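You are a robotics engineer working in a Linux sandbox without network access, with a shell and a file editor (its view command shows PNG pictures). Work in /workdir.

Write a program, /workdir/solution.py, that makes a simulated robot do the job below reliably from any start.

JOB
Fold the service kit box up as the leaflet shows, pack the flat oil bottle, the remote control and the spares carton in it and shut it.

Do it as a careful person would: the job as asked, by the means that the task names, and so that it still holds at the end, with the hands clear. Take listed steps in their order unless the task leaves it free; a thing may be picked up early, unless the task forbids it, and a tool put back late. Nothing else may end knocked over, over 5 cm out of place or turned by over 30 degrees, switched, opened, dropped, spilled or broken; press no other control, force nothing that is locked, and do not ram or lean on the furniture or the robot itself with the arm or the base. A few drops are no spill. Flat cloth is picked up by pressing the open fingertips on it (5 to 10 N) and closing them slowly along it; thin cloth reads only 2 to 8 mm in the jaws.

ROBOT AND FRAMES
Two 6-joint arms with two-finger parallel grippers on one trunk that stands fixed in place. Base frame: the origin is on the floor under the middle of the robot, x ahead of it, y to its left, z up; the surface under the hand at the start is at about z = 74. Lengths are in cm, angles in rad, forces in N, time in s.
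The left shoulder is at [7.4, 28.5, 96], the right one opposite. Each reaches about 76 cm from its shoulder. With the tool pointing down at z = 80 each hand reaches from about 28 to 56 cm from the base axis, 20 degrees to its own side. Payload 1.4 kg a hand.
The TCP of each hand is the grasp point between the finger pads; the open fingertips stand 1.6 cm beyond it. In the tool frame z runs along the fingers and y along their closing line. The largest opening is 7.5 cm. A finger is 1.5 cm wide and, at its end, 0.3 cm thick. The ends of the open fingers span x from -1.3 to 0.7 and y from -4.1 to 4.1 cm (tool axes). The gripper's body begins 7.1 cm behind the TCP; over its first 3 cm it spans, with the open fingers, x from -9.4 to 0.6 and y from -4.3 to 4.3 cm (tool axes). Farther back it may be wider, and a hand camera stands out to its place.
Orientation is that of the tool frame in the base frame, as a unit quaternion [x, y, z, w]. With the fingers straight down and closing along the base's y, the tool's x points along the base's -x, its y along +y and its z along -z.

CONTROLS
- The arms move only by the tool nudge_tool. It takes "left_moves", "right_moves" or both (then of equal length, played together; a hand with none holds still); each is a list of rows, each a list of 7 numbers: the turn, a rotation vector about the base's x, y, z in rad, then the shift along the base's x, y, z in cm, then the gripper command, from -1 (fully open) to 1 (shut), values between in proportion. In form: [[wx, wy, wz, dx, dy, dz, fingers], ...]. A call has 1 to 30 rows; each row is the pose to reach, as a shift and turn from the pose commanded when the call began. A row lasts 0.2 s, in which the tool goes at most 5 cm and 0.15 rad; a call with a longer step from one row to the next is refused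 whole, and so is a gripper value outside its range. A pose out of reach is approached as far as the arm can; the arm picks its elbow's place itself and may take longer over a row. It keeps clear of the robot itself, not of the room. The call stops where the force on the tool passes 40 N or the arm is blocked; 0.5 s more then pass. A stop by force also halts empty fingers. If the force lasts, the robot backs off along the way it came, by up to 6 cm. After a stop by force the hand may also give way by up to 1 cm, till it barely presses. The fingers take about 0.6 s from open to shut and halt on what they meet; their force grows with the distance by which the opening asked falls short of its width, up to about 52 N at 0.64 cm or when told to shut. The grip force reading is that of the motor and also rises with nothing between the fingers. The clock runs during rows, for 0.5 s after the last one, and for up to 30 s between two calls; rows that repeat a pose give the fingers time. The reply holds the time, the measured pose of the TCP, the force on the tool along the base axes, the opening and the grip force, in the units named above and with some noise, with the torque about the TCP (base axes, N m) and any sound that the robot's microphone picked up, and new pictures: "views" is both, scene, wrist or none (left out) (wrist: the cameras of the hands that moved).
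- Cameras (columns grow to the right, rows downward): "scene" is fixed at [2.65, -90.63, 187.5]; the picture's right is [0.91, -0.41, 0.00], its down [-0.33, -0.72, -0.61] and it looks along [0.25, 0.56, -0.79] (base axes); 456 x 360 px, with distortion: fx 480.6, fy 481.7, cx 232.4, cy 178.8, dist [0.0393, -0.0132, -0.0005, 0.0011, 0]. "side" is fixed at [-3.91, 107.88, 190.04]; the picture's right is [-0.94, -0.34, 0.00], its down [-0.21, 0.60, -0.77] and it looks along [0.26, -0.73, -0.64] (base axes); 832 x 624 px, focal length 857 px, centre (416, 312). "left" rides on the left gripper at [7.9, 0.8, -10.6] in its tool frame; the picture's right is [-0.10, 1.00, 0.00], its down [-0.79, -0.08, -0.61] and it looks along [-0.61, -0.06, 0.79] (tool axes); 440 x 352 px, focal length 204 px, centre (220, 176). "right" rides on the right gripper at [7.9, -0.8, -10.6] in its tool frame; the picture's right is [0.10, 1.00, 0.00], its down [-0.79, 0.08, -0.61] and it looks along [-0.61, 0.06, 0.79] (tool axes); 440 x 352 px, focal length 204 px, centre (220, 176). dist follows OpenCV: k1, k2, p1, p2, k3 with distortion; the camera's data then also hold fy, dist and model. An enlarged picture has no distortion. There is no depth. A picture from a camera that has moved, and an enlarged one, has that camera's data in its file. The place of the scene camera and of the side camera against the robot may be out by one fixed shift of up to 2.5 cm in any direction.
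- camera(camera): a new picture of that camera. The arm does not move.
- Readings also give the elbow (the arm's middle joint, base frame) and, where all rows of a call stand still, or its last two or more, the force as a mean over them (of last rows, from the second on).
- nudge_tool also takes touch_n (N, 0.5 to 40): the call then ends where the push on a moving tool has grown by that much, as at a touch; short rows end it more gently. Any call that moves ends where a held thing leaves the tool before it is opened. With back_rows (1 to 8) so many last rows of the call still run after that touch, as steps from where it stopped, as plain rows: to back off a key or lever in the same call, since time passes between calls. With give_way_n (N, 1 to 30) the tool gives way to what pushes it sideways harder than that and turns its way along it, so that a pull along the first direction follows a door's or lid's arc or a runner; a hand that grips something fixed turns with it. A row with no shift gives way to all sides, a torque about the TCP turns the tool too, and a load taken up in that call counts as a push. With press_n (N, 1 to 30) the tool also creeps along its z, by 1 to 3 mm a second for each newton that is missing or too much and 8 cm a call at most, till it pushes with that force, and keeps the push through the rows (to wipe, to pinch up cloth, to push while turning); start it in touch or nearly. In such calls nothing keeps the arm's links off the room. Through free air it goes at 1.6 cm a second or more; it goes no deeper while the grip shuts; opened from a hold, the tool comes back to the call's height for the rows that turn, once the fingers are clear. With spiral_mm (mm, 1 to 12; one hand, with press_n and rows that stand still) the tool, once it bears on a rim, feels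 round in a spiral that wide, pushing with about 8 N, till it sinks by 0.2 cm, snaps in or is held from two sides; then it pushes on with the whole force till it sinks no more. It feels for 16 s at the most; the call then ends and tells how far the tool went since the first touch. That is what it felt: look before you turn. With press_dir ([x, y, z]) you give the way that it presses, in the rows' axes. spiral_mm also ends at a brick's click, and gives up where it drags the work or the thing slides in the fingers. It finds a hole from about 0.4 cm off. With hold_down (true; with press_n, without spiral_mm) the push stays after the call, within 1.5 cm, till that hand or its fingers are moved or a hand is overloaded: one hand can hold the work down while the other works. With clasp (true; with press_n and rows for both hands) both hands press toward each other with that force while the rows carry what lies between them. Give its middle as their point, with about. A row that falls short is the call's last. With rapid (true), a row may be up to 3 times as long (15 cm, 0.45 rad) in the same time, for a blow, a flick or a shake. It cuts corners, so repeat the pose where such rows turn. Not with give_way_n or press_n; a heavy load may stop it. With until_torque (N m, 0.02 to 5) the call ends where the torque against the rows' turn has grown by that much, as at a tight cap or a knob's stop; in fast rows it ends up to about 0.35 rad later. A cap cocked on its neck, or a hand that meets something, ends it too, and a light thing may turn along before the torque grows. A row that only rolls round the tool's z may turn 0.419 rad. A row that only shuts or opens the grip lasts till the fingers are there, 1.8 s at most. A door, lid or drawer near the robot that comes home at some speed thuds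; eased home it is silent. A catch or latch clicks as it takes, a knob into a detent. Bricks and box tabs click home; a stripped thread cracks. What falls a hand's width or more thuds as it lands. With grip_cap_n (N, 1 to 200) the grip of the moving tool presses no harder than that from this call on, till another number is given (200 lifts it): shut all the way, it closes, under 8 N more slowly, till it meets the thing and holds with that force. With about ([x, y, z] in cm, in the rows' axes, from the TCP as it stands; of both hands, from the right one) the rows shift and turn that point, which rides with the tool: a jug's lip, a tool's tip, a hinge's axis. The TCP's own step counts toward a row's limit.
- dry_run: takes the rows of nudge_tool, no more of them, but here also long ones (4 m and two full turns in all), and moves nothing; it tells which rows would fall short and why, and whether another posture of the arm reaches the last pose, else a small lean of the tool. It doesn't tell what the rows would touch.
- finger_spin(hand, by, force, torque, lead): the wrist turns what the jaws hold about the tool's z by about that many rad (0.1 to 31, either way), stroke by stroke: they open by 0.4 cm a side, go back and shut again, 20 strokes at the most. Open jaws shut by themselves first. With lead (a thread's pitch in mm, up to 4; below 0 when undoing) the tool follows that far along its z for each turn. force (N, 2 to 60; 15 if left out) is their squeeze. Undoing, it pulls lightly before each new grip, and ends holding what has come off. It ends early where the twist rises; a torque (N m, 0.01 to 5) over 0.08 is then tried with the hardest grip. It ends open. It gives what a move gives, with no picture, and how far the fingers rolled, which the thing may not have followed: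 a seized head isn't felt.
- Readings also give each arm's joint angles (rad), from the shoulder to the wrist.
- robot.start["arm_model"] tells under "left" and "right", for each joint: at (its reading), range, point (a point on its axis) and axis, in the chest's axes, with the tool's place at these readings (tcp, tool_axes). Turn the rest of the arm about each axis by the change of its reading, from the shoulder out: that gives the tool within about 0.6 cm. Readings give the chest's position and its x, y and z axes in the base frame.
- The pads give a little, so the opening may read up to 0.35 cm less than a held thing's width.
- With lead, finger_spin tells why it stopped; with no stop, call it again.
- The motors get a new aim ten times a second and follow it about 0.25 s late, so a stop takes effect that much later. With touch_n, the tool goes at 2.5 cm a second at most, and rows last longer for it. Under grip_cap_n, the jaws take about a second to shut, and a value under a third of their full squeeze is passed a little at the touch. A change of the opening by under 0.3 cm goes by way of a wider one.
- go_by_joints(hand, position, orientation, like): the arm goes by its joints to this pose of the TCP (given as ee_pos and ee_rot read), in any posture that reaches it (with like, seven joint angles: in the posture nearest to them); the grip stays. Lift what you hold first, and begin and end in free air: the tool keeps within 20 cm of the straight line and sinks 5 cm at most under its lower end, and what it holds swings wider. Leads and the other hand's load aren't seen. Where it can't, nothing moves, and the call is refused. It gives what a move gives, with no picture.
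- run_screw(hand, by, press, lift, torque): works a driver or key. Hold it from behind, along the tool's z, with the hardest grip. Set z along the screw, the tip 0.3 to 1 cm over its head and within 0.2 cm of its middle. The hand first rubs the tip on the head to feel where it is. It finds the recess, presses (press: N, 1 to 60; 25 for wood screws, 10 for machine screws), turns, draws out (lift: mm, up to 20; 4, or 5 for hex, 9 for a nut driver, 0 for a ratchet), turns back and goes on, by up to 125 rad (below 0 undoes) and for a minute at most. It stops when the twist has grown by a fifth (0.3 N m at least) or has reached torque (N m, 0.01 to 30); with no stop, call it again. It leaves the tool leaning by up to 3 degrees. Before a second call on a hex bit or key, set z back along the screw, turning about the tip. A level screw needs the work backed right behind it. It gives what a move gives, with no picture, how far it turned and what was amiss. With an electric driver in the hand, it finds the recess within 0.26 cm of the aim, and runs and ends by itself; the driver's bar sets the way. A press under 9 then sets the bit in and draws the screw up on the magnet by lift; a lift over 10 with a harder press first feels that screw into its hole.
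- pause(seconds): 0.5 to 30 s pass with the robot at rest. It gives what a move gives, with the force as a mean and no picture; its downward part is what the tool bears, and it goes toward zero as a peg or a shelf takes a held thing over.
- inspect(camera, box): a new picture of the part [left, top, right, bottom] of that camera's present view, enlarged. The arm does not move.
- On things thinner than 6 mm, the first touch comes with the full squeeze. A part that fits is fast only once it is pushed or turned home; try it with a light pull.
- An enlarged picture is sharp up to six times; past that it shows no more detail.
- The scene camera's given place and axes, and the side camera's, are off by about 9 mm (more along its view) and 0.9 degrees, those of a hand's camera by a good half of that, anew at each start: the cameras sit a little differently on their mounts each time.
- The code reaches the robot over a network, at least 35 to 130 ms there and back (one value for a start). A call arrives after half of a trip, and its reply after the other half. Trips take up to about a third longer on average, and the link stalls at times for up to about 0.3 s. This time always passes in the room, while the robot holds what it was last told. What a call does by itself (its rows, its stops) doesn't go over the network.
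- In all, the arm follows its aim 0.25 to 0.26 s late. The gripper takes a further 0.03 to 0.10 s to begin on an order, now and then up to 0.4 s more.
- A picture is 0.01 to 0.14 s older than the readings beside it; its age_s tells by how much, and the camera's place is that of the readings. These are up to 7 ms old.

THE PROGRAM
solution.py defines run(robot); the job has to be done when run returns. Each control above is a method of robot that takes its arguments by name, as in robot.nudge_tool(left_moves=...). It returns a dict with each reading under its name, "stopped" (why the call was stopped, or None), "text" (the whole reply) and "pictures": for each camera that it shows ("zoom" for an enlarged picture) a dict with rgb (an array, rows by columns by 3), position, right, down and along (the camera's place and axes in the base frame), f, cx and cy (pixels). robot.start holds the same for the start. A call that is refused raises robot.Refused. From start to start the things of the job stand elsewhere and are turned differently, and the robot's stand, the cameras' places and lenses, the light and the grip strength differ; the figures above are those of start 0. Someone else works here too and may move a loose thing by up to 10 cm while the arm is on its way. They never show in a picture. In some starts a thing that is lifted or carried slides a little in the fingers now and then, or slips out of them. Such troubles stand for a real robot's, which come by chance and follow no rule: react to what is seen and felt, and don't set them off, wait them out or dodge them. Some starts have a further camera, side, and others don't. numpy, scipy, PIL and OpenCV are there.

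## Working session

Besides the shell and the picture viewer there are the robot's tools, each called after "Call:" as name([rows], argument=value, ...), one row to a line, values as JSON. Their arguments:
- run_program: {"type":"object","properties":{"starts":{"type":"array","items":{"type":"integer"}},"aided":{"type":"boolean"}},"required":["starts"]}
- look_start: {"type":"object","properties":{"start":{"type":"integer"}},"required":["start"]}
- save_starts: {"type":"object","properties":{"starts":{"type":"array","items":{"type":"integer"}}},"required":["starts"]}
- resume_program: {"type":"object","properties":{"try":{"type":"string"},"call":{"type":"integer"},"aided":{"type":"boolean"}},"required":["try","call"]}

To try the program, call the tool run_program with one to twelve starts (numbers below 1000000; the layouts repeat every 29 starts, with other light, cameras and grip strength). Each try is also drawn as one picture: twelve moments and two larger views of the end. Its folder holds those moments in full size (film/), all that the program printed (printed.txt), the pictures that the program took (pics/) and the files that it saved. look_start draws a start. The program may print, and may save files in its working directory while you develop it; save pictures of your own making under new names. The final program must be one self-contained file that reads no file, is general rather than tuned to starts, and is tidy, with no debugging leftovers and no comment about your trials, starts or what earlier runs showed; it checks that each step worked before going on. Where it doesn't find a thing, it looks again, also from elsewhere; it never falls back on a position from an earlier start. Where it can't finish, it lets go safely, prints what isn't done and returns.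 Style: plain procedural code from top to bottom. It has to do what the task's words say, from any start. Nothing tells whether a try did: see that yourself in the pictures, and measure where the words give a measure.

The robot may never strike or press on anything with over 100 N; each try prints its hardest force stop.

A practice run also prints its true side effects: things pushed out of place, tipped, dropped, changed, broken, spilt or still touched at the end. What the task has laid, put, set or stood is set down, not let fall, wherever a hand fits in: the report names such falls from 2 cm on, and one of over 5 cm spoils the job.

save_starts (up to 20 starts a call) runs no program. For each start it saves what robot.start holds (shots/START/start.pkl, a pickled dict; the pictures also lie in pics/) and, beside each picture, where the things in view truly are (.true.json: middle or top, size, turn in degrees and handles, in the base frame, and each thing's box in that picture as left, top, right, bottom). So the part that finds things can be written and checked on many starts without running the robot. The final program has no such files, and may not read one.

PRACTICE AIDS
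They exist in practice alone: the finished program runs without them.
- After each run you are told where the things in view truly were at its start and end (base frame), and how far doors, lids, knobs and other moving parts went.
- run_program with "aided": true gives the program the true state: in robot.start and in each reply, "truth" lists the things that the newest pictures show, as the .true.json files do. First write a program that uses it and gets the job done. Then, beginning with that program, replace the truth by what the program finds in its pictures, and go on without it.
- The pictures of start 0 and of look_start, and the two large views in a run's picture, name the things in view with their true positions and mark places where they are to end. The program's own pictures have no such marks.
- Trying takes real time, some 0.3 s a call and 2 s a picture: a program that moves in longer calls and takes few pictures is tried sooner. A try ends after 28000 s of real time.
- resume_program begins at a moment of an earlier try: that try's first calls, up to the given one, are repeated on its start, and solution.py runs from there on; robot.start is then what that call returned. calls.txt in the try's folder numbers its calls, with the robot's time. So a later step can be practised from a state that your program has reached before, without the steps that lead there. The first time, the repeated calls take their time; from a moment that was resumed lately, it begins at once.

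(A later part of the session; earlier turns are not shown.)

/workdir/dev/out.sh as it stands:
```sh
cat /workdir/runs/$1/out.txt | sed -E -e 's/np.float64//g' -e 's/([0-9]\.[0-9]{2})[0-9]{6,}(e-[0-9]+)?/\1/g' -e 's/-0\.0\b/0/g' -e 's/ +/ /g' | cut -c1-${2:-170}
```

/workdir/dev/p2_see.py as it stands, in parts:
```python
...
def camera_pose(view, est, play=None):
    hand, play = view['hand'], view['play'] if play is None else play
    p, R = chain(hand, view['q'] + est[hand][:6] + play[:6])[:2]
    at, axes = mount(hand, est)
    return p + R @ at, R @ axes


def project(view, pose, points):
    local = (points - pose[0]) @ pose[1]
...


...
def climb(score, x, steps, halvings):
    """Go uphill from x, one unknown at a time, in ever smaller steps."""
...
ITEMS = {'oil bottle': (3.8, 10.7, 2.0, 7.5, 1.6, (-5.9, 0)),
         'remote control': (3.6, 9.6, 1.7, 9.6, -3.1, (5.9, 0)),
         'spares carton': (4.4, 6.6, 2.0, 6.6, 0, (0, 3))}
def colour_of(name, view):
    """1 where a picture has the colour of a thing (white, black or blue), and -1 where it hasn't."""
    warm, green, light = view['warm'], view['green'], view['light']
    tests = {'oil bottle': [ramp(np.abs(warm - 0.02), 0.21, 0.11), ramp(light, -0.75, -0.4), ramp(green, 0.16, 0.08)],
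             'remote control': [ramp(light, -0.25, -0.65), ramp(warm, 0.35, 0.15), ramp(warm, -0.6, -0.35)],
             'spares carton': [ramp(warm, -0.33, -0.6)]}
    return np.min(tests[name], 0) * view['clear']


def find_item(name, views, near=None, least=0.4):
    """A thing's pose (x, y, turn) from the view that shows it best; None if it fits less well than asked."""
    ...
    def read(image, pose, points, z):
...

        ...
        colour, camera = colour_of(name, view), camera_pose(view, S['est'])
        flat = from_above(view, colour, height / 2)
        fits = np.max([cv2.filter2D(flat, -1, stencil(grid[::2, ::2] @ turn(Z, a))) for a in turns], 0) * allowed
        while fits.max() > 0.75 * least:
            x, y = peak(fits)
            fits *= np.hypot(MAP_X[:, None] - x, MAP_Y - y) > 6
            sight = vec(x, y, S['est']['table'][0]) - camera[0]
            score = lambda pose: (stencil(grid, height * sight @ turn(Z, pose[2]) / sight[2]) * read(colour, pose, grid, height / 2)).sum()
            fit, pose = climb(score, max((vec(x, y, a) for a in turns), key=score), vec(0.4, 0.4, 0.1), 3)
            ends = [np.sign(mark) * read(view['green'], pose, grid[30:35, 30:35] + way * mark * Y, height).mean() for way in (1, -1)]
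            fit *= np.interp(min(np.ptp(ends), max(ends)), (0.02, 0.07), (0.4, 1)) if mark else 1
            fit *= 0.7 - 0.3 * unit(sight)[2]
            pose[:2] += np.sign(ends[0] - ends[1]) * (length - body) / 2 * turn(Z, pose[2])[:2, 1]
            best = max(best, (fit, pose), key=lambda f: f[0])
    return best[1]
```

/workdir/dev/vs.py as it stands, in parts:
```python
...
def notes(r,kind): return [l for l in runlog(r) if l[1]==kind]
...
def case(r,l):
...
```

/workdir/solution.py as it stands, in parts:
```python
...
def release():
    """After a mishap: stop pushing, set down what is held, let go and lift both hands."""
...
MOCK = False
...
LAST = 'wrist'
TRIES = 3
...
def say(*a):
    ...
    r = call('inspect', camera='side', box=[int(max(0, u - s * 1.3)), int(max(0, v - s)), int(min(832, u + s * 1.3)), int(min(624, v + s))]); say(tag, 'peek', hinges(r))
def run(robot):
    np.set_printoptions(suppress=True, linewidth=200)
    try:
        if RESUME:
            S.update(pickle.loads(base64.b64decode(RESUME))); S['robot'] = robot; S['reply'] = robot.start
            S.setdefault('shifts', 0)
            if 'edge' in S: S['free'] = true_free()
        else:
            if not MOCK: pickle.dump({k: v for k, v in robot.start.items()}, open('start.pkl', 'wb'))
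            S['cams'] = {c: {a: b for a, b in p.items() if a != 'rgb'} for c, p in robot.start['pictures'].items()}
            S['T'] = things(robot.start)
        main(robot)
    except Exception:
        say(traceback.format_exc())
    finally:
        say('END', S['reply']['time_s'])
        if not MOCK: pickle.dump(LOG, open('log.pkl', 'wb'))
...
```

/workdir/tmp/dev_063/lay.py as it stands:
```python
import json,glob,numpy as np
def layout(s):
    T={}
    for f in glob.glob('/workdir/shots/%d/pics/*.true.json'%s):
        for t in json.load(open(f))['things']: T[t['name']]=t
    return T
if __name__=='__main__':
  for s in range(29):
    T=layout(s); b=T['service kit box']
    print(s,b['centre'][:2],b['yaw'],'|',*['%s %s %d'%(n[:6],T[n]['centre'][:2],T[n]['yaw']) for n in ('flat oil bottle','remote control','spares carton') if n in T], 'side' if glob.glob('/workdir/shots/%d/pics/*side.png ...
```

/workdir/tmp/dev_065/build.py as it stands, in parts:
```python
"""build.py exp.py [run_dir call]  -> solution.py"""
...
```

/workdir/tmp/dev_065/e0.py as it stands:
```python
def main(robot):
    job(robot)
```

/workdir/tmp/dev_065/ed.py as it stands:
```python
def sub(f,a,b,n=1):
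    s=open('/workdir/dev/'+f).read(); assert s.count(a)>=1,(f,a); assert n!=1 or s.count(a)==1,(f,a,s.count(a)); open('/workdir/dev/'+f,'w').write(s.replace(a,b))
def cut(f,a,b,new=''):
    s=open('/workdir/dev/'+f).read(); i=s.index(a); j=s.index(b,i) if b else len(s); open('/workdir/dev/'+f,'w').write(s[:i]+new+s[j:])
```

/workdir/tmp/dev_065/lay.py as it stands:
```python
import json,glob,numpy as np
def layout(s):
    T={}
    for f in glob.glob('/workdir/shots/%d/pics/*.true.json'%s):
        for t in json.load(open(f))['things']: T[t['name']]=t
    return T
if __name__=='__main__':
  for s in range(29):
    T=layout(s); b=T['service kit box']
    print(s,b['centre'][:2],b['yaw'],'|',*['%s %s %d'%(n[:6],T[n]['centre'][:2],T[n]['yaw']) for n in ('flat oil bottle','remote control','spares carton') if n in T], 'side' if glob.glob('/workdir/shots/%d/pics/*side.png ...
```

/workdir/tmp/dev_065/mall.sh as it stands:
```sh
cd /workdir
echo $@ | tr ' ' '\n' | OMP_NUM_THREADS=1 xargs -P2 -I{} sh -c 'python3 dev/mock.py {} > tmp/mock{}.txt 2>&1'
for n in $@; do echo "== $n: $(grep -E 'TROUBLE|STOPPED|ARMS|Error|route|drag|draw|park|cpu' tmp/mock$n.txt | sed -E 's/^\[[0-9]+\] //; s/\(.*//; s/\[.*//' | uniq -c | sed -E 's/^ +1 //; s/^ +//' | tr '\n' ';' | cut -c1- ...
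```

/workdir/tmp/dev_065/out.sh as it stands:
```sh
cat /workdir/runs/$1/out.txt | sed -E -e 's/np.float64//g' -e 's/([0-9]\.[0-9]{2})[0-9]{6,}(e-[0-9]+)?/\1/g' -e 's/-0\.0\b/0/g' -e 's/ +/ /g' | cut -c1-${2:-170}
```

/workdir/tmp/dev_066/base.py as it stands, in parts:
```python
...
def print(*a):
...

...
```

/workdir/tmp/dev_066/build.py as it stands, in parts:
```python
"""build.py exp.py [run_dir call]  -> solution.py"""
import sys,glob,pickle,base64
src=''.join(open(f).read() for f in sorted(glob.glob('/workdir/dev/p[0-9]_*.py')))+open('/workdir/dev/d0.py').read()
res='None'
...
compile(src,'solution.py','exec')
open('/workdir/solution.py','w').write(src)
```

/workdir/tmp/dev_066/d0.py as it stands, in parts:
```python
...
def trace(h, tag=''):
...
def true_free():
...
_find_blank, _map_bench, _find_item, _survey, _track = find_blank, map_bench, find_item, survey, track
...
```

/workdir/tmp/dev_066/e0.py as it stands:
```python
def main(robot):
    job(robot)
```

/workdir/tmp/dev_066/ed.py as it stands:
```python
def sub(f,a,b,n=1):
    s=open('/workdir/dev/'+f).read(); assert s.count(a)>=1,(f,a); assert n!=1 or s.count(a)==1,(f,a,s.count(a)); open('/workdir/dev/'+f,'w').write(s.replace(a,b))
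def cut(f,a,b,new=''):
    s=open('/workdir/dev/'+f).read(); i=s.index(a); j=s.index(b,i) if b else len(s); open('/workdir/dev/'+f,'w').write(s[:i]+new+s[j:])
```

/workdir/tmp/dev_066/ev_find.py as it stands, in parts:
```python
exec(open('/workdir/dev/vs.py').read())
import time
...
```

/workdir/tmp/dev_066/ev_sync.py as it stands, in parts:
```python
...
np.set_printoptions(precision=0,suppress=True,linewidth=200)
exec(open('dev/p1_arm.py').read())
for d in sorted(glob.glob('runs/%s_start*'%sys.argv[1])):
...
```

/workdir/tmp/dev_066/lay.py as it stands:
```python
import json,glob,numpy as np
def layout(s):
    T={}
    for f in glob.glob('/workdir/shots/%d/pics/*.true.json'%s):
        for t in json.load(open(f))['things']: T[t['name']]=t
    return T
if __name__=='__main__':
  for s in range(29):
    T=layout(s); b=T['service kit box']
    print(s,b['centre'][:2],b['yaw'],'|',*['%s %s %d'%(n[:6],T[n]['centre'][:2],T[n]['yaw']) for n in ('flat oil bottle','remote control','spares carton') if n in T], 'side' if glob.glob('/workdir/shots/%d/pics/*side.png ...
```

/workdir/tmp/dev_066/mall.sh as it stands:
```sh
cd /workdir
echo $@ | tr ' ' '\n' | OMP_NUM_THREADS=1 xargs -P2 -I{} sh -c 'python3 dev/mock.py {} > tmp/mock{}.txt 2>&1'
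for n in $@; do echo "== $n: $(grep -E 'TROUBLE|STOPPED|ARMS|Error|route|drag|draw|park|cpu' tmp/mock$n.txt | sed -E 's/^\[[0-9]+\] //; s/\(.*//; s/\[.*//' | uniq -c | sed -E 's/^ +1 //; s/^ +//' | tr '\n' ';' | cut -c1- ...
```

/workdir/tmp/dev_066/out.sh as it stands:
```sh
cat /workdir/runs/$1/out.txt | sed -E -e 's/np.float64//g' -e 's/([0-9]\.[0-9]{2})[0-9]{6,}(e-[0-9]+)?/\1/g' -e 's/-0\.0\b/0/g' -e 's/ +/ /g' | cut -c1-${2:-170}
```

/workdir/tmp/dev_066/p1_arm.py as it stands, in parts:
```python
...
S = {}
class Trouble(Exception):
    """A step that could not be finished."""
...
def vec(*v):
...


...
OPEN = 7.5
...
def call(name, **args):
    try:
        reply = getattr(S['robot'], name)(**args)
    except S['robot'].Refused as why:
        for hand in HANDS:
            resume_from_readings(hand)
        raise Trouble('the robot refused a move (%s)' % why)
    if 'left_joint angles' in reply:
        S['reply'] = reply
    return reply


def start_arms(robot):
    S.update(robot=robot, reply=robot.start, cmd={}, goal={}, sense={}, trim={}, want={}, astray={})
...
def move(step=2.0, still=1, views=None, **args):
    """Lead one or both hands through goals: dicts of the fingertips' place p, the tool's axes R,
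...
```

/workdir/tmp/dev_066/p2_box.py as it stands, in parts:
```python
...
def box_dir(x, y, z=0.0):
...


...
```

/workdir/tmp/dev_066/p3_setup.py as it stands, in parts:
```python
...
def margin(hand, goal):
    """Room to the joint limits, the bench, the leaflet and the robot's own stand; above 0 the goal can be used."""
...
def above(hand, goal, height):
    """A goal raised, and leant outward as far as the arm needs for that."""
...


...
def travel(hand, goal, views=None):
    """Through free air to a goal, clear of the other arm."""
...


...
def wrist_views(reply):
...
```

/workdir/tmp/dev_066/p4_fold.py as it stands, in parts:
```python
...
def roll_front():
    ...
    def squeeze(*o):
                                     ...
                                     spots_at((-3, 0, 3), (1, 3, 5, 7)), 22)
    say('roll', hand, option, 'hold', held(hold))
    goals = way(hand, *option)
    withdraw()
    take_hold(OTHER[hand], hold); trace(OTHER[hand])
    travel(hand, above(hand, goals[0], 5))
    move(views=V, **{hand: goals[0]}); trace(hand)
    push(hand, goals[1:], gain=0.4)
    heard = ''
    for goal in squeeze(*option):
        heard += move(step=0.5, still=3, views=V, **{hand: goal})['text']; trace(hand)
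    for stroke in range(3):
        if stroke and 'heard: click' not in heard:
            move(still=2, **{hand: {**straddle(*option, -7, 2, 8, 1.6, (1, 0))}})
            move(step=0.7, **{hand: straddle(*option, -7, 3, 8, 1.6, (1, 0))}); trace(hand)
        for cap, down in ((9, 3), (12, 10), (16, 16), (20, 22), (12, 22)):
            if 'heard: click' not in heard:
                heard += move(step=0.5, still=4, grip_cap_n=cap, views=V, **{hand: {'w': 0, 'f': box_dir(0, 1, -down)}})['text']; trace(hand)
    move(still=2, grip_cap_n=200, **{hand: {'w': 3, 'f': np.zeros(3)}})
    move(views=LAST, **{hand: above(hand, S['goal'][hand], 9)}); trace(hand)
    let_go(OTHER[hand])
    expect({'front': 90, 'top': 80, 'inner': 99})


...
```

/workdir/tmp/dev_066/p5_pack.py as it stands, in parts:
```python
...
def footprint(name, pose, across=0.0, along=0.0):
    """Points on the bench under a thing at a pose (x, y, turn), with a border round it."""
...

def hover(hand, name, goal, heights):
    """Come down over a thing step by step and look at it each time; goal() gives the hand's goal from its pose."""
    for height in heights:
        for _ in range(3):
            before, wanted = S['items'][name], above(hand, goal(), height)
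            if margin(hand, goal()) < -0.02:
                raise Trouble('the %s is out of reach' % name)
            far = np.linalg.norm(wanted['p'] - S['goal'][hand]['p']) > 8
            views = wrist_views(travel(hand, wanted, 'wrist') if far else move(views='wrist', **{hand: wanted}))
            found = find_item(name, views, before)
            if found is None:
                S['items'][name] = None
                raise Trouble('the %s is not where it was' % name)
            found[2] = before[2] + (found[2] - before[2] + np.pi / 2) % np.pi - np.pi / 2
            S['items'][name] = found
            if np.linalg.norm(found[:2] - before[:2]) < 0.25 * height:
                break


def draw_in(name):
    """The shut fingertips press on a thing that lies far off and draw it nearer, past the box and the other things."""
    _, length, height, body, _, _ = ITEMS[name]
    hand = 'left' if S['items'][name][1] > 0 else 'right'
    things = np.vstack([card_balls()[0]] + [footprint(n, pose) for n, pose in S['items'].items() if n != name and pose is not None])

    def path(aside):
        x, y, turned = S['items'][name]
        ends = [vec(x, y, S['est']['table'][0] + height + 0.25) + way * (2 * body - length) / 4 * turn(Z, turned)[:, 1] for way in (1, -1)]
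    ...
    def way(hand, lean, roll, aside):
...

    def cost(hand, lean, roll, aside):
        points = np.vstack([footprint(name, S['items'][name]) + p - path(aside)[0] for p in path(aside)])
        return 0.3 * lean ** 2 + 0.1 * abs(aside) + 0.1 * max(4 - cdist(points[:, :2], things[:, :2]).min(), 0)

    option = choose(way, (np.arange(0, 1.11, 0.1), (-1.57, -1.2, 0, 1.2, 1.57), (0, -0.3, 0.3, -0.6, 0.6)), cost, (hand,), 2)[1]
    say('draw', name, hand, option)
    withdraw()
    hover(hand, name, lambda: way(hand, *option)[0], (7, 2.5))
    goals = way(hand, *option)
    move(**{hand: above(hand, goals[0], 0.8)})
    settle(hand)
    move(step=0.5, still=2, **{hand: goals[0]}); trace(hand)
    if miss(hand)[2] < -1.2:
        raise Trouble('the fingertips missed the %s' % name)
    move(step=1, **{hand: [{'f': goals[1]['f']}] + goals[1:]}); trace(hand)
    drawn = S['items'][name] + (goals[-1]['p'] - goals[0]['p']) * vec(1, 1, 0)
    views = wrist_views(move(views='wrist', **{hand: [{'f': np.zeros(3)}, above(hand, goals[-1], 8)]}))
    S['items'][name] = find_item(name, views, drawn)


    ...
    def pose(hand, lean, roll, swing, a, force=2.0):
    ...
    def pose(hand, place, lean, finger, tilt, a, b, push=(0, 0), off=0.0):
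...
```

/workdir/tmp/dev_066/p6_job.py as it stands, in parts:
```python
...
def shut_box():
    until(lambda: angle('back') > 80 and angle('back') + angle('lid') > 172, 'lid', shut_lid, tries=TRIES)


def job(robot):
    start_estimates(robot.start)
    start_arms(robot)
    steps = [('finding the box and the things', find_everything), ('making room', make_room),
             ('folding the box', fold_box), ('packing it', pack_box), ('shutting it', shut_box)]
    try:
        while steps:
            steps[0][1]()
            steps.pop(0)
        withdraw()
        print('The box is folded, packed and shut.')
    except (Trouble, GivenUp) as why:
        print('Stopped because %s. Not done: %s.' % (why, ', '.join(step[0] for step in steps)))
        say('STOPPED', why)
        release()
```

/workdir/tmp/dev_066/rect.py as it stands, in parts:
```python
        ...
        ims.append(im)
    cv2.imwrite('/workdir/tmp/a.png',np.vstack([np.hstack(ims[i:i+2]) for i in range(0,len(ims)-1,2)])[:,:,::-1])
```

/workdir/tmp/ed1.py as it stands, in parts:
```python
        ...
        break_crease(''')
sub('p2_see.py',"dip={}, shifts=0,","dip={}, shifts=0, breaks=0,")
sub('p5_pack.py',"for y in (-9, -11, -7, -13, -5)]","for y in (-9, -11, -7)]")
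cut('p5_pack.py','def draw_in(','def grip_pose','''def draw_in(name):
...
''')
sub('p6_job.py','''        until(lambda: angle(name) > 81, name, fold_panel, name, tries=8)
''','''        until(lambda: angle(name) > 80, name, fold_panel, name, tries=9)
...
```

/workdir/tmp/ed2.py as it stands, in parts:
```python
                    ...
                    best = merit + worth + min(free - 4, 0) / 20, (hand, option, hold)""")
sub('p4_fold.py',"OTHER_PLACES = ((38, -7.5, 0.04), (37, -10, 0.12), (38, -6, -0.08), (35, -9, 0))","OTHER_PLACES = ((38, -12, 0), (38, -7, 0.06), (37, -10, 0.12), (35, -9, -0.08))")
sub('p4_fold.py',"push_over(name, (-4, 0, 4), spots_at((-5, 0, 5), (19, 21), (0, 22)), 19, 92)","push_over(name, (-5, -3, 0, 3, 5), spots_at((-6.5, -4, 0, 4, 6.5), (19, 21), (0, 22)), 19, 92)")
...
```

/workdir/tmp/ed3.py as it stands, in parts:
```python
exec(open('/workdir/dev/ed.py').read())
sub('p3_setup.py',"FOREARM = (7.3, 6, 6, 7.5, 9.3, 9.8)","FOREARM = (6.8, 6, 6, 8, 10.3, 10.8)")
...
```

```bash
cd /workdir; grep -h "NOTE" runs/066_start*/out.txt | sed -E 's/^\[[0-9]+\] //' | cut -c1-150 | sed -E 's/[0-9]+(\.[0-9]+)?/N/g' | sort | uniq -c | sort -rn | head -20; python3 - <<'E'
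exec(open('dev/ed.py').read())
cut('p5_pack.py','def hover(','def draw_in(','''def hover(hand, name, goal, heights):
    """Come down over a thing step by step and look at it each time; goal() gives the hand's goal from its pose."""
    seen = False
    for height in heights:
        for _ in range(3):
            before, wanted = S['items'][name], above(hand, goal(), height)
            if margin(hand, goal()) < -0.02:
                raise Trouble('the %s is out of reach' % name)
            far = np.linalg.norm(wanted['p'] - S['goal'][hand]['p']) > 8
            views = wrist_views(travel(hand, wanted, 'wrist') if far else move(views='wrist', **{hand: wanted}))
            found = find_item(name, views, before)
            if found is None:
                break
            found[2] = before[2] + (found[2] - before[2] + np.pi / 2) % np.pi - np.pi / 2
            S['items'][name], seen = found, True
            if np.linalg.norm(found[:2] - before[:2]) < 0.25 * height:
                break
    if not seen:
        S['items'][name] = None
        raise Trouble('the %s is not where it was' % name)


''')
sub('p5_pack.py',"""    hover(hand, name, lambda: way(hand, *option)[0], (7, 2.5))
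    goals = way(hand, *option)
    move(**{hand: above(hand, goals[0], 0.8)})
""","""    hover(hand, name, lambda: {**way(hand, *option)[0], 'w': OPEN}, (8, 5))
    goals = way(hand, *option)
    move(**{hand: [{'w': 0.0}, above(hand, goals[0], 0.8)]})
""")
sub('p5_pack.py',"""[{'f': np.zeros(3)}, above(hand, goals[-1], 8)]}))""","""[{'f': np.zeros(3)}, above(hand, goals[-1], 8), {'w': OPEN}]}))""")
sub('p1_arm.py',"""        S['reply'] = reply
    return reply
""","""        S['reply'] = reply
    if re.search('heard:.*click', reply['text']):
        S['clicked'] = True
    return reply
""")
sub('p4_fold.py',"""    heard = ''
    for goal in squeeze(*option):
        heard += move(step=0.5, still=3, views=V, **{hand: goal})['text']; trace(hand)
""","""    S['clicked'] = False
    for goal in squeeze(*option):
        move(step=0.5, still=3, views=V, **{hand: goal}); trace(hand)
""")
sub('p4_fold.py',"if stroke and 'heard: click' not in heard:","if stroke and not S['clicked']:")
sub('p4_fold.py',"""            if 'heard: click' not in heard:
                heard += move(step=0.5, still=4, grip_cap_n=cap, views=V, **{hand: {'w': 0, 'f': box_dir(0, 1, -down)}})['text']; trace(hand)""",
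"""            if not S['clicked']:
                move(step=0.5, still=4, grip_cap_n=cap, views=V, **{hand: {'w': 0, 'f': box_dir(0, 1, -down)}}); trace(hand)""")
E
python3 dev/build.py dev/e0.py; (time python3 dev/ev_item.py 066_start8 066_start20 066_start15 066_start18 066_start2 065_start21) 2>&1 | cut -c1-110
```

```text
     12 NOTE ('heard: click, click',)
      3 NOTE ("right hand out of reach, approached as far as the arm can: row N (row N: the arm would meet the robot's body; short by N cm and N rad)",)
      2 NOTE ('right hand out of reach, approached as far as the arm can: row N (row N: the arm would meet the other arm; short by N cm and N rad)',)
066_start8 edge 24.0
   18 oil [ 0.07 -0.31 -0.01]
   18 rem [-0.51 -0.27  0.01]
   18 spa [ 0.13  0.27 -0.02]
   494 oil [ 0.15  0.07 -0.03]
   501 oil None
   504 oil [ 0.04 -0.32 -0.02]
   508 oil [-0.08 -0.09  0.03]
   515 oil None
   518 oil [-0.23 -0.19  0.03]
   522 oil [-0.12 -0.07  0.05]
   529 oil None
   532 oil [-0.15 -0.51  0.  ]
   536 oil [ 0.02 -0.09  0.03]
   543 oil None
   546 oil [-0.18 -0.29  0.03]
066_start20 edge 24.5
   18 oil [-0.02 -0.13  0.  ]
   18 rem [-0.52 -0.33  0.02]
   18 spa [ 0.05  0.38 -0.01]
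   22 oil [-0.16  0.01 -0.04]
   23 oil [0.03 0.03 0.04]
   35 oil [-0.31 -0.34  0.04]
   472 oil [-0.26 -0.12 -0.04]
   473 oil [ 0.19 -0.14 -0.02]
   485 oil [-0.16  0.37  0.03]
   489 rem [-0.37 -1.33  0.05]
   490 rem None
   497 rem [-0.47  1.62 -0.03]
   501 rem [-0.12 -0.98  0.09]
   502 rem None
   509 rem [-0.57  1.77 -0.03]
   513 rem [-0.32 -1.08  0.05]
   514 rem None
   521 rem [-0.72  1.52 -0.02]
   525 rem [-0.12 -0.93  0.08]
   526 rem None
   533 rem [-0.47  1.47 -0.03]
066_start15 edge 32.5
   18 oil [ 0.34 -0.59  0.02]
   18 rem [-0.6   1.97 -0.01]
   18 spa [-0.34 -0.8  -0.  ]
   22 oil [-0.03 -0.53  0.04]
   23 oil [ 0.39 -0.59  0.02]
   35 oil [ 0.13 -0.39  0.01]
   39 rem None
   46 rem None
   49 rem [-0.7   1.27 -0.07]
   53 rem [ 0.6  -0.13  0.04]
   54 rem [1.95 0.27 0.17]
   567 oil [ 0.13 -0.59  0.01]
   568 oil [ 0.48 -0.49  0.01]
   578 oil [-0.16  0.42  0.05]
   582 rem [ 2.   -0.23 -0.31]
   591 rem [2.4  0.17 0.19]
   592 rem [0.4  0.17 0.04]
   593 rem [-0.1  -0.03  0.06]
   599 rem [ 0.05 -0.28  0.04]
   603 rem [ 0.1  -0.63  0.04]
   604 rem [ 0.3  -0.73 -0.01]
   616 rem [-0.27  0.13  0.04]
   620 spa [0.16 0.15 0.01]
   621 spa [0.41 0.3  0.04]
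   628 spa [-0.14  0.43 -0.  ]
   633 spa [-0.04  0.18 -0.03]
   634 spa [0.06 0.03 0.02]
   646 spa [ 0.05 -1.07  0.03]
066_start18 edge 28.0
   18 oil [ 0.12 -0.37  0.02]
   18 rem [-0.08 -0.51 -0.01]
   18 spa [0.06 0.51 0.  ]
   489 oil [ 0.01 -0.48 -0.02]
   490 oil [ 0.37 -0.47  0.02]
   502 oil [-0.26 -0.11  0.  ]
   506 rem [ 0.67 -0.26  0.03]
   507 rem [ 0.77  0.04 -0.02]
   520 rem [-0.37  1.05 -0.01]
   524 spa [0.26 0.66 0.  ]
   525 spa [ 0.01 -0.59  1.55]
   534 spa [ 0.31 -1.39  1.56]
   535 spa [-0.09 -1.54  1.5 ]
   548 spa [ 0.16  0.01 -0.01]
   549 spa [0.41 0.46 0.  ]
   559 spa [-0.28 -0.63  0.02]
066_start2 edge 24.0
   18 oil [ 0.1  -0.46 -0.06]
   18 rem [-0.87  1.64  0.02]
   18 spa [-0.14  0.36 -0.01]
   598 oil [ 0.08 -0.29  0.02]
   599 oil [ 0.52 -0.28 -0.01]
   611 oil [-0.18  0.29  0.  ]
   615 rem [0.23 0.19 0.1 ]
   625 rem [ 0.13 -0.01  0.  ]
   626 rem [0.08 0.09 0.  ]
   633 rem [ 0.14 -0.29  0.03]
   639 rem [ 0.19 -0.29 -0.07]
   640 rem [ 0.54 -0.09 -0.03]
   653 rem [-0.3   0.41  0.01]
   657 spa [-0.09  0.61  0.02]
   658 spa [-0.19  0.31  0.02]
   669 spa [-0.21 -0.69  0.01]
065_start21 edge 33.5
   16 oil [ 0.32 -0.42  0.03]
   16 rem [ 0.23 -0.36 -0.  ]
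   16 spa [-0.26  0.25  0.07]
   540 oil [-0.01 -0.68 -0.02]
   541 oil [ 0.32 -0.87  0.03]
   552 oil [-0.01  0.44 -0.01]
   556 rem [ 0.18 -0.46  0.01]
   557 rem [ 0.13 -0.36  0.02]
   565 rem [13.69 -0.76  0.03]
   568 rem [ 0.79 -0.41 -0.01]
   569 rem [ 0.19 -0.51 -0.03]
   570 rem [ 0.49 -0.31 -0.02]
   578 rem None
   580 rem [ 0.23 -0.27  0.  ]
   584 rem [ 0.53 -0.47 -0.01]
   585 rem [ 0.63 -0.37  0.  ]
   597 rem [-0.18  0.44  0.02]
   601 spa [ 0.04  0.2  -0.01]
   602 spa [ 0.24  0.05 -0.01]
   613 spa [ 0.   -0.81 -0.02]
1.4118180480496636

real	2m46.175s
user	2m42.158s
sys	0m0.364s
```

```bash
cd /workdir; sh dev/out.sh 066_start8 170 | awk -F'[][]' '$2>=488 && $2<=522'; cat > dev/show_item.py <<'E'
exec(open('/workdir/dev/vs.py').read())
top=[];bot=[]
for a in sys.argv[1:]:
    r,n=a.split(':'); l=[l for l in notes(r,'find_item') if l[0]==int(n)][-1]; vs=case(r,l); name=l[2]['name']; v=vs[-1]; S['free']=true_free()
    f=_find_item(name,vs,l[2]['near'],0.15); im=np.clip(v['rgb'][:,:,::-1]*1.3,0,255).astype('u1').copy()
    if f is not None:
        P=footprint(name,f)[[0,6,34,28]]+Z*ITEMS[name][2]; cv2.polylines(im,[np.int32(project(v,camera_pose(v,S['est']),P))],True,(0,0,255))
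    cv2.putText(im,a,(4,345),0,.5,(0,255,255)); top.append(im); bot.append(cv2.cvtColor(np.uint8(127+127*colour_of(name,v)),8))
cv2.imwrite('/workdir/tmp/a.png',np.vstack([np.hstack(top),np.hstack(bot)]))
E
python3 dev/show_item.py 066_start8:501 066_start18:525 066_start18:534 066_start15:582
```

```text
[489] L -2.2,25.4,18.9 miss 0.2,-0.1,0.3 tilt 26,1 w 4.04 0N f 0,0,0 F -1,1,-1 back=22 rear+=86
[492] SEEN t=1290 [0.72 0.62] [38.39 -6.09 -0.08] err [-0.05 0.03 -0.01] back=22/22 lid=0/2 flap=60/57 ear-=90/81 WRONG ear-
[492] carry oil bottle right (1, -1, 0, 0)
[494] item oil bottle None true [ 33.06 -35.76 -0.46] NONE
[494] TROUBLE the oil bottle is not where it was
[501] SEEN t=1306 [0.72 0.64] [38.44 -5.95 -0.08] err [-0. 0.17 -0. ] ear-=90/81 WRONG ear-
[501] item oil bottle None true [ 33.06 -35.76 -0.46] NONE
[504] item oil bottle [ 33.1 -36.09 2.66] err [ 0.04 -0.32 -0.02] 
[506] SEEN t=1330 [0.72 0.62] [38.4 -5.94 -0.08] err [-0.04 0.18 -0. ] 
[506] carry oil bottle right (1, -1, 0, 0)
[508] item oil bottle None true [ 33.06 -35.76 -0.46] NONE
[508] TROUBLE the oil bottle is not where it was
[515] SEEN t=1345 [0.72 0.63] [38.44 -6.02 -0.08] err [-0. 0.1 -0. ] 
[515] item oil bottle None true [ 33.06 -35.76 -0.46] NONE
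[518] item oil bottle [ 32.83 -35.95 2.71] err [-0.23 -0.19 0.03] 
[520] SEEN t=1369 [0.71 0.63] [38.44 -5.99 -0.08] err [-0.01 0.13 -0. ] 
[520] carry oil bottle right (1, -1, 0, 0)
[522] item oil bottle None true [ 33.06 -35.76 -0.46] NONE
[522] TROUBLE the oil bottle is not where it was
```

View /workdir/tmp/a.png

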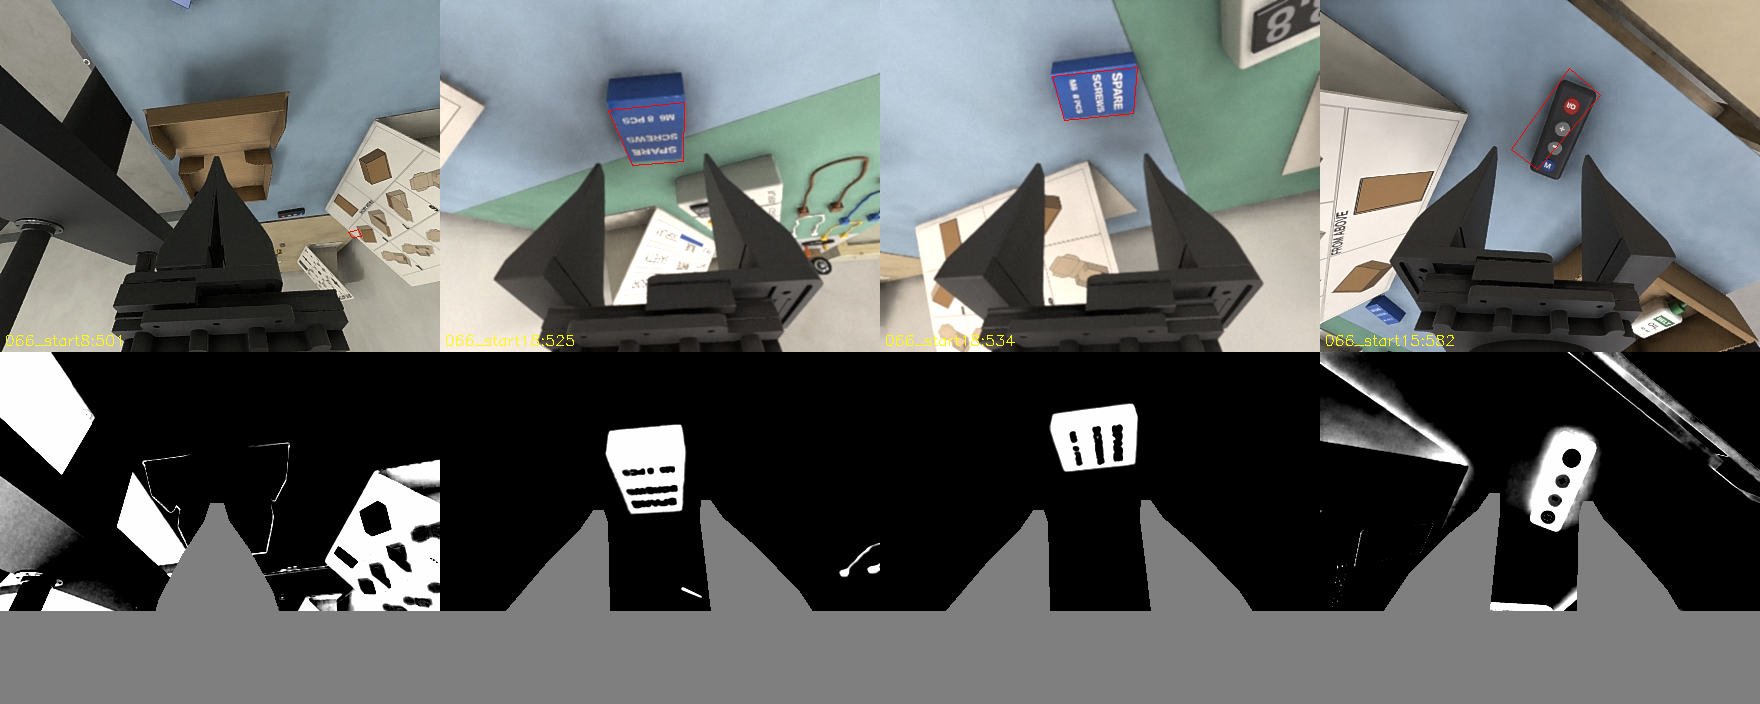

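```bash
cd /workdir; sh dev/out.sh 066_start18 170 | awk -F'[][]' '$2>=520 && $2<=560' | grep -E "item|TROU|carry|draw"; python3 - <<'E'
import sys; sys.path.insert(0,'dev')
from lay import layout
for n in range(29):
    L=layout(n); print(n,[(k[-12:],v['size']) for k,v in L.items() if any(w in k for w in('carton','oil','remote'))])
E
```

```text
[520] item remote control [ 43.6 -12.1 -0.02] err [-0.27 1.05 -0.04] 
[522] carry spares carton left (1, 1, -0.45, 0)
[524] item spares carton [59.45 38.75 2.75] err [0.26 0.66 0. ] 
[525] item spares carton [59.2 37.5 1.16] err [ 0.01 -0.59 1.55] WRONG
[525] TROUBLE the spares carton is out of reach
[532] carry spares carton left (-1, 1, -0.3, 0)
[534] item spares carton [59.5 36.7 1.17] err [ 0.31 -1.39 1.56] WRONG
[535] item spares carton [59.2 36.55 1.18] err [ 0.01 -1.54 -1.57] WRONG
[539] TROUBLE a finger came down on the spares carton
[546] carry spares carton left (-1, 1, -0.3, 0)
[548] item spares carton [59.35 38.1 2.74] err [ 0.16 0.01 -0.01] 
[549] item spares carton [59.6 38.55 2.76] err [0.41 0.46 0. ] 
[559] item spares carton [37.65 -9.85 0. ] err [-0.33 -0.63 0. ] 
0 [('t oil bottle', [3.8, 10.7, 2.0]), ('mote control', [3.6, 9.6, 1.7]), ('pares carton', [4.4, 6.6, 2.0])]
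1 [('t oil bottle', [3.8, 10.7, 2.0]), ('mote control', [3.6, 9.6, 1.7]), ('pares carton', [4.4, 6.6, 2.0])]
2 [('t oil bottle', [3.8, 10.7, 2.0]), ('mote control', [3.6, 9.6, 1.7]), ('pares carton', [4.4, 6.6, 2.0])]
3 [('t oil bottle', [3.8, 10.7, 2.0]), ('mote control', [3.6, 9.6, 1.7]), ('pares carton', [4.4, 6.6, 2.0])]
4 [('t oil bottle', [3.8, 10.7, 2.0]), ('mote control', [3.6, 9.6, 1.7]), ('pares carton', [4.4, 6.6, 2.0])]
5 [('t oil bottle', [3.8, 10.7, 2.0]), ('mote control', [3.6, 9.6, 1.7]), ('pares carton', [4.4, 6.6, 2.0])]
6 [('t oil bottle', [3.8, 10.7, 2.0]), ('mote control', [3.6, 9.6, 1.7]), ('pares carton', [4.4, 6.6, 2.0])]
7 [('t oil bottle', [3.8, 10.7, 2.0]), ('mote control', [3.6, 9.6, 1.7]), ('pares carton', [4.4, 6.6, 2.0])]
8 [('t oil bottle', [3.8, 10.7, 2.0]), ('mote control', [3.6, 9.6, 1.7]), ('pares carton', [4.4, 6.6, 2.0])]
9 [('t oil bottle', [3.8, 10.7, 2.0]), ('mote control', [3.6, 9.6, 1.7]), ('pares carton', [4.4, 6.6, 2.0])]
10 [('t oil bottle', [3.8, 10.7, 2.0]), ('mote control', [3.6, 9.6, 1.7]), ('pares carton', [4.4, 6.6, 2.0])]
11 [('t oil bottle', [3.8, 10.7, 2.0]), ('mote control', [3.6, 9.6, 1.7]), ('pares carton', [4.4, 6.6, 2.0])]
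12 [('t oil bottle', [3.8, 10.7, 2.0]), ('mote control', [3.6, 9.6, 1.7]), ('pares carton', [4.4, 6.6, 2.0])]
13 [('t oil bottle', [3.8, 10.7, 2.0]), ('mote control', [3.6, 9.6, 1.7]), ('pares carton', [4.4, 6.6, 2.0])]
14 [('t oil bottle', [3.8, 10.7, 2.0]), ('mote control', [3.6, 9.6, 1.7]), ('pares carton', [4.4, 6.6, 2.0])]
15 [('t oil bottle', [3.8, 10.7, 2.0]), ('mote control', [3.6, 9.6, 1.7]), ('pares carton', [4.4, 6.6, 2.0])]
16 [('t oil bottle', [3.8, 10.7, 2.0]), ('mote control', [3.6, 9.6, 1.7]), ('pares carton', [4.4, 6.6, 2.0])]
17 [('t oil bottle', [3.8, 10.7, 2.0]), ('mote control', [3.6, 9.6, 1.7]), ('pares carton', [4.4, 6.6, 2.0])]
18 [('t oil bottle', [3.8, 10.7, 2.0]), ('mote control', [3.6, 9.6, 1.7]), ('pares carton', [4.4, 6.6, 2.0])]
19 [('t oil bottle', [3.8, 10.7, 2.0]), ('mote control', [3.6, 9.6, 1.7]), ('pares carton', [4.4, 6.6, 2.0])]
20 [('t oil bottle', [3.8, 10.7, 2.0]), ('mote control', [3.6, 9.6, 1.7]), ('pares carton', [4.4, 6.6, 2.0])]
21 [('t oil bottle', [3.8, 10.7, 2.0]), ('mote control', [3.6, 9.6, 1.7]), ('pares carton', [4.4, 6.6, 2.0])]
22 [('t oil bottle', [3.8, 10.7, 2.0]), ('mote control', [3.6, 9.6, 1.7]), ('pares carton', [4.4, 6.6, 2.0])]
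23 [('t oil bottle', [3.8, 10.7, 2.0]), ('mote control', [3.6, 9.6, 1.7]), ('pares carton', [4.4, 6.6, 2.0])]
24 [('t oil bottle', [3.8, 10.7, 2.0]), ('mote control', [3.6, 9.6, 1.7]), ('pares carton', [4.4, 6.6, 2.0])]
25 [('t oil bottle', [3.8, 10.7, 2.0]), ('mote control', [3.6, 9.6, 1.7]), ('pares carton', [4.4, 6.6, 2.0])]
26 [('t oil bottle', [3.8, 10.7, 2.0]), ('mote control', [3.6, 9.6, 1.7]), ('pares carton', [4.4, 6.6, 2.0])]
27 [('t oil bottle', [3.8, 10.7, 2.0]), ('mote control', [3.6, 9.6, 1.7]), ('pares carton', [4.4, 6.6, 2.0])]
28 [('t oil bottle', [3.8, 10.7, 2.0]), ('mote control', [3.6, 9.6, 1.7]), ('pares carton', [4.4, 6.6, 2.0])]
```

```bash
cd /workdir; python3 - <<'E'
exec(open('dev/ed.py').read())
sub('p2_see.py',"""    return np.min(tests[name], 0) * view['clear']
""","""    colour = np.min(tests[name], 0) * view['clear']
    _, patches, sizes, _ = cv2.connectedComponentsWithStats(np.uint8(colour < 0.5))
    return np.where(sizes[patches, cv2.CC_STAT_AREA] < 500, 1, colour)
""")
sub('p2_see.py','''has the colour of a thing (white, black or blue), and -1 where it hasn't."""''','''has the colour of a thing (white, black or blue), lettering and buttons included; else -1."""''')
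sub('p2_see.py',"""            fit, pose = climb(score, max((vec(x, y, a) for a in turns), key=score), vec(0.4, 0.4, 0.1), 3)
""","""            first = max((vec(x, y, a) for a in turns), key=score)
            fit, pose = max((climb(score, first + a * Z, vec(0.4, 0.4, 0.1), 3) for a in (0, np.pi / 2)[:1 if mark else 2]),
                            key=lambda f: f[0])
""")
E
export OMP_NUM_THREADS=1
(python3 dev/ev_item.py 066_start8 066_start20 066_start15 066_start18 066_start2 065_start21 066_start12 065_start4 065_start1 > tmp/i1.txt 2>&1 &
python3 dev/ev_item.py 066_start13 066_start14 066_start16 066_start17 066_start23 066_start25 065_start10 065_start24 065_start5 065_start6 065_start3 > tmp/i2.txt 2>&1; wait)
cat tmp/i1.txt tmp/i2.txt | python3 -c "
import sys,re,numpy as np
D=[]
for l in sys.stdin:
    if 'edge' in l: r=l.split()[0]; continue
    m=re.search(r'\[(.*)\]',l)
    if not m: print(r,l.strip()); continue
    d=np.array(m.group(1).split(),float); D.append(d)
    if np.abs(d*(1,1,10)).max()>1.3: print(r,l.strip())
D=np.array(D); print(len(D),np.median(np.abs(D),0))
"
```

```text
066_start8 501 oil None
066_start8 515 oil None
066_start8 529 oil None
066_start8 543 oil None
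066_start20 489 rem [-0.32 -1.33  0.07]
066_start20 490 rem None
066_start20 497 rem [-0.47  1.62 -0.03]
066_start20 502 rem None
066_start20 509 rem [-0.57  1.77 -0.03]
066_start20 514 rem None
066_start20 521 rem [-0.72  1.52 -0.02]
066_start20 526 rem None
066_start20 533 rem [-0.47  1.47 -0.03]
066_start15 18 rem [-0.55  1.42 -0.06]
066_start15 39 rem [ 4.55  0.77 -0.2 ]
066_start15 46 rem None
066_start15 54 rem [1.8  0.72 0.12]
066_start15 591 rem [2.5  0.22 0.13]
066_start2 18 rem [-0.87  1.64  0.02]
065_start21 565 rem [13.69 -0.76  0.03]
065_start21 578 rem None
065_start4 580 oil None
065_start4 617 rem [17.05  8.01  0.13]
065_start4 622 rem None
065_start1 1.414826385946159
066_start13 18 rem [-0.83  1.44  0.03]
065_start10 619 rem [11.19 -0.13  0.03]
065_start24 38 rem None
065_start5 578 rem None
065_start3 36 rem None
065_start3 44 rem None
065_start3 1.2743377605630033
329 [0.25 0.35 0.02]
```

```bash
cd /workdir; python3 dev/show_item.py 066_start15:591 065_start24:38 065_start3:36 065_start5:578
```

```text
(no output)
```

View /workdir/tmp/a.png

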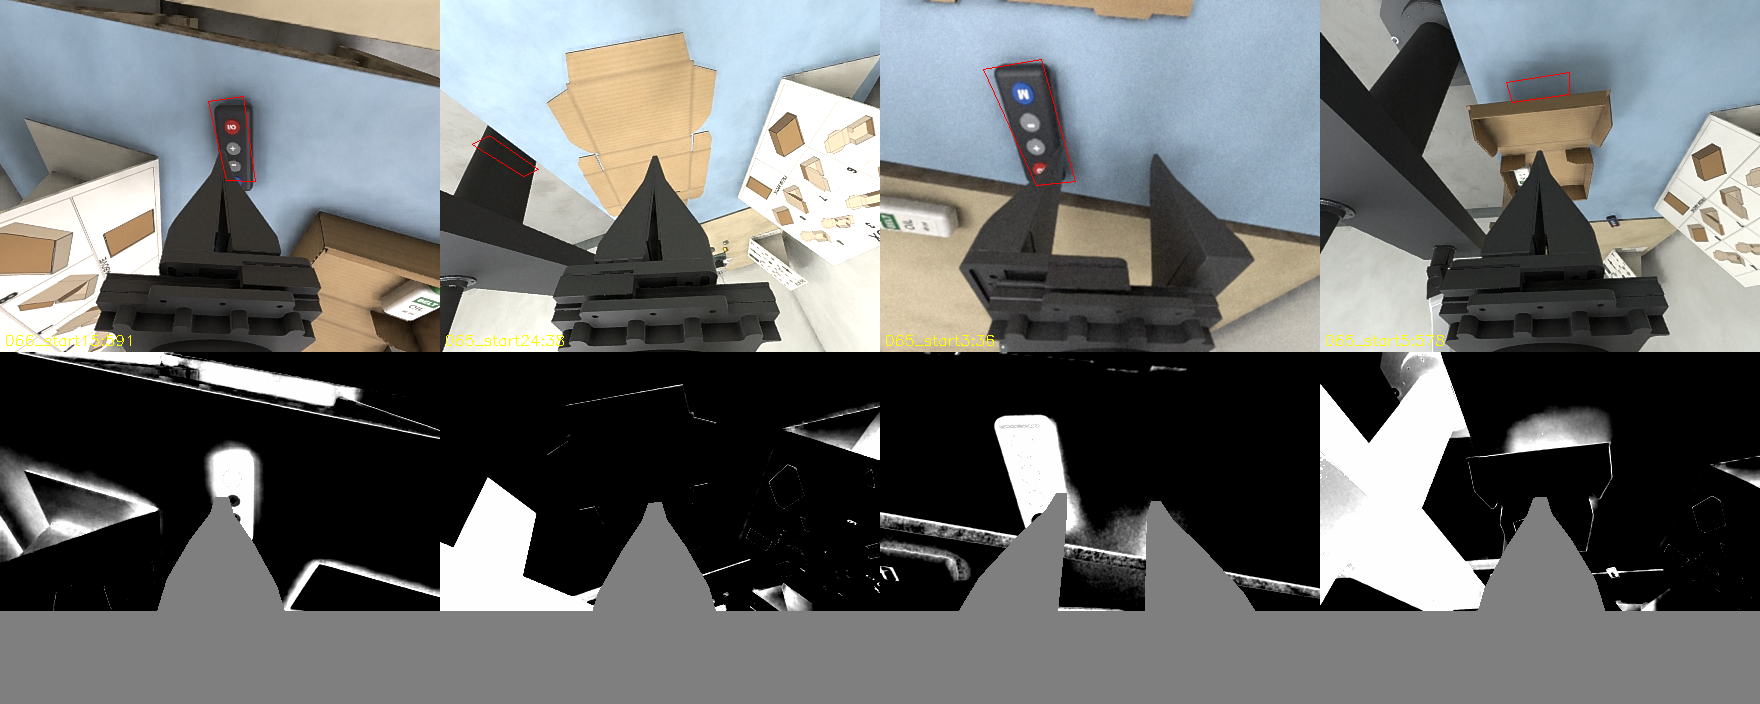

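```bash
cd /workdir; export OMP_NUM_THREADS=1
(python3 dev/ev_track.py 066_start8 066_start18 066_start16 > tmp/t1.txt 2>&1 & python3 dev/ev_track.py 066_start2 065_start21 066_start13 > tmp/t2.txt 2>&1; wait); cat tmp/t1.txt tmp/t2.txt | cut -c1-170; for r in 066_start8 066_start18 066_start16 066_start2 065_start21 066_start13; do grep -c "SEEN.*WRONG" runs/$r/out.txt; done
```

```text
066_start8 492 lid [0.71 0.61] [-0.05  0.04 -0.01] {'ear-': (90, 80)}
066_start18 305 front [0.81 0.69] [ 0.25 -0.29  0.  ] {'top': (16, 6), 'inner': (1, 14)}
066_start16 544 lid [0.86 0.92] [-0.21  0.08 -0.  ] {'flap': (86, 98)}
79 box rms [0.12 0.09 0.27] min agree [0.54 0.56 0.56 0.56 0.57]
side   (-9..) n1 -1.4±0.0  (3..) n6 0.0±0.8  (35..) n128 0.2±0.6
ear   (35..) n111 -2.4±3.8
rear   (35..) n99 1.2±1.1
wing   (3..) n6 -0.7±1.2  (35..) n40 0.6±0.9
flap   (3..) n3 -1.2±0.8  (35..) n8 -2.9±5.3
front   (-9..) n4 -0.6±1.1  (35..) n34 -1.0±0.7
top   (3..) n8 4.5±5.7  (35..) n31 2.2±2.9
inner   (3..) n3 -3.4±1.4  (35..) n31 4.1±3.4
back   (3..) n3 -0.1±0.3  (35..) n2 -0.4±0.3
lid   (-9..) n3 1.5±0.5  (35..) n2 0.8±0.0
066_start2 582 flap [0.66 0.45] [ 0.12 -0.12 -0.01] {'flap': (65, 50)}
066_start13 270 front [0.7  0.77] [-0.13 -0.13  0.  ] {'top': (4, 14)}
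066_start13 435 flap [0.59 0.58] [-0.03 -0.17  0.01] {'ear-': (90, 80)}
066_start13 451 flap [0.61 0.54] [-0.03 -0.15  0.01] {'ear-': (90, 80)}
066_start13 465 lid [0.72 0.6 ] [-0.04 -0.04 -0.  ] {'ear-': (90, 80)}
066_start13 567 lid [0.95 0.91] [-0.21  0.14  0.01] {'flap': (87, 116), 'ear+': (90, 80)}
85 box rms [0.12 0.08 0.21] min agree [0.45 0.53 0.54 0.54 0.54]
side   (3..) n6 -0.9±1.5  (35..) n139 0.1±0.6
ear   (-9..) n1 0.3±0.0  (35..) n118 -6.5±3.0
rear   (35..) n105 1.3±1.4
wing   (3..) n9 -0.4±1.9  (35..) n41 0.6±0.8
flap   (3..) n4 -0.5±0.2  (35..) n9 -2.9±11.6
front   (-9..) n3 -0.7±0.6  (35..) n38 -0.8±0.7
top   (3..) n6 2.6±5.4  (35..) n35 5.7±1.5
inner   (3..) n4 -6.7±4.8  (35..) n35 0.0±0.5
back   (3..) n3 -1.2±0.5  (35..) n3 -1.6±1.3
lid   (-9..) n3 2.2±0.3  (35..) n3 2.0±1.0
4
4
3
0
0
8
```

```bash
cd /workdir; cat > dev/final.py <<'E'
"""final.py -> solution.py without the development hooks"""
import glob,re
src=''.join(open(f).read() for f in sorted(glob.glob('/workdir/dev/p[0-9]_*.py')))
src=re.sub(r"; trace\([^\n]*","",src)
src=re.sub(r"; S\['_free'\] = free","",src)
src=re.sub(r"\n *(if [^\n]*: )?(say|trace|peek)\([^\n]*","",src)
src=re.sub(r"views=(V|LAST), ","",src)
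src=re.sub(r", views=(V|LAST)\b","",src)
src=src.replace('tries=TRIES','tries=4').replace('def job(robot)','def run(robot)')
compile(src,'solution.py','exec')
assert not re.search(r"\b(say|trace|peek|V|LAST|TRIES|truth|MOCK)\b",src),re.findall(r".*\b(?:say|trace|peek|V|LAST|TRIES|truth|MOCK)\b.*",src)
open('/workdir/solution.py','w').write(src)
print(len(src.split('\n')),'lines; longest',max(map(len,src.split('\n'))))
E
python3 - <<'E'
exec(open('dev/ed.py').read())
sub('p6_job.py',"""        say('STOPPED', why)
        release()
""","""        say('STOPPED', why)
        try:
            release()
        except Trouble as why:
            print('The hands are not clear, because %s.' % why)
""")
E
python3 dev/final.py; python3 -m pyflakes solution.py 2>&1 | head; awk 'length>130' solution.py | wc -l
```

```text
1933 lines; longest 158
python3.13: No module named pyflakes
19
```

```bash
cd /workdir; python3 dev/build.py dev/e0.py; sh dev/mall.sh 20 27 28 15; tail -2 tmp/mock27.txt; python3 dev/final.py
```

```text
== 20: park oil bottle ;cpu 61.1 sim 1180 calls 446;
== 27: cpu 60.2 sim 1134 calls 431;
== 28: park oil bottle ;park remote control ;cpu 58.8 sim 1197 calls 458;
== 15: park oil bottle ;4 drag left ;draw spares carton left ;cpu 55.6 sim 1301 calls 491;
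[450] END 1133.7
 cpu 60.2 sim 1134 calls 431
1933 lines; longest 158
```

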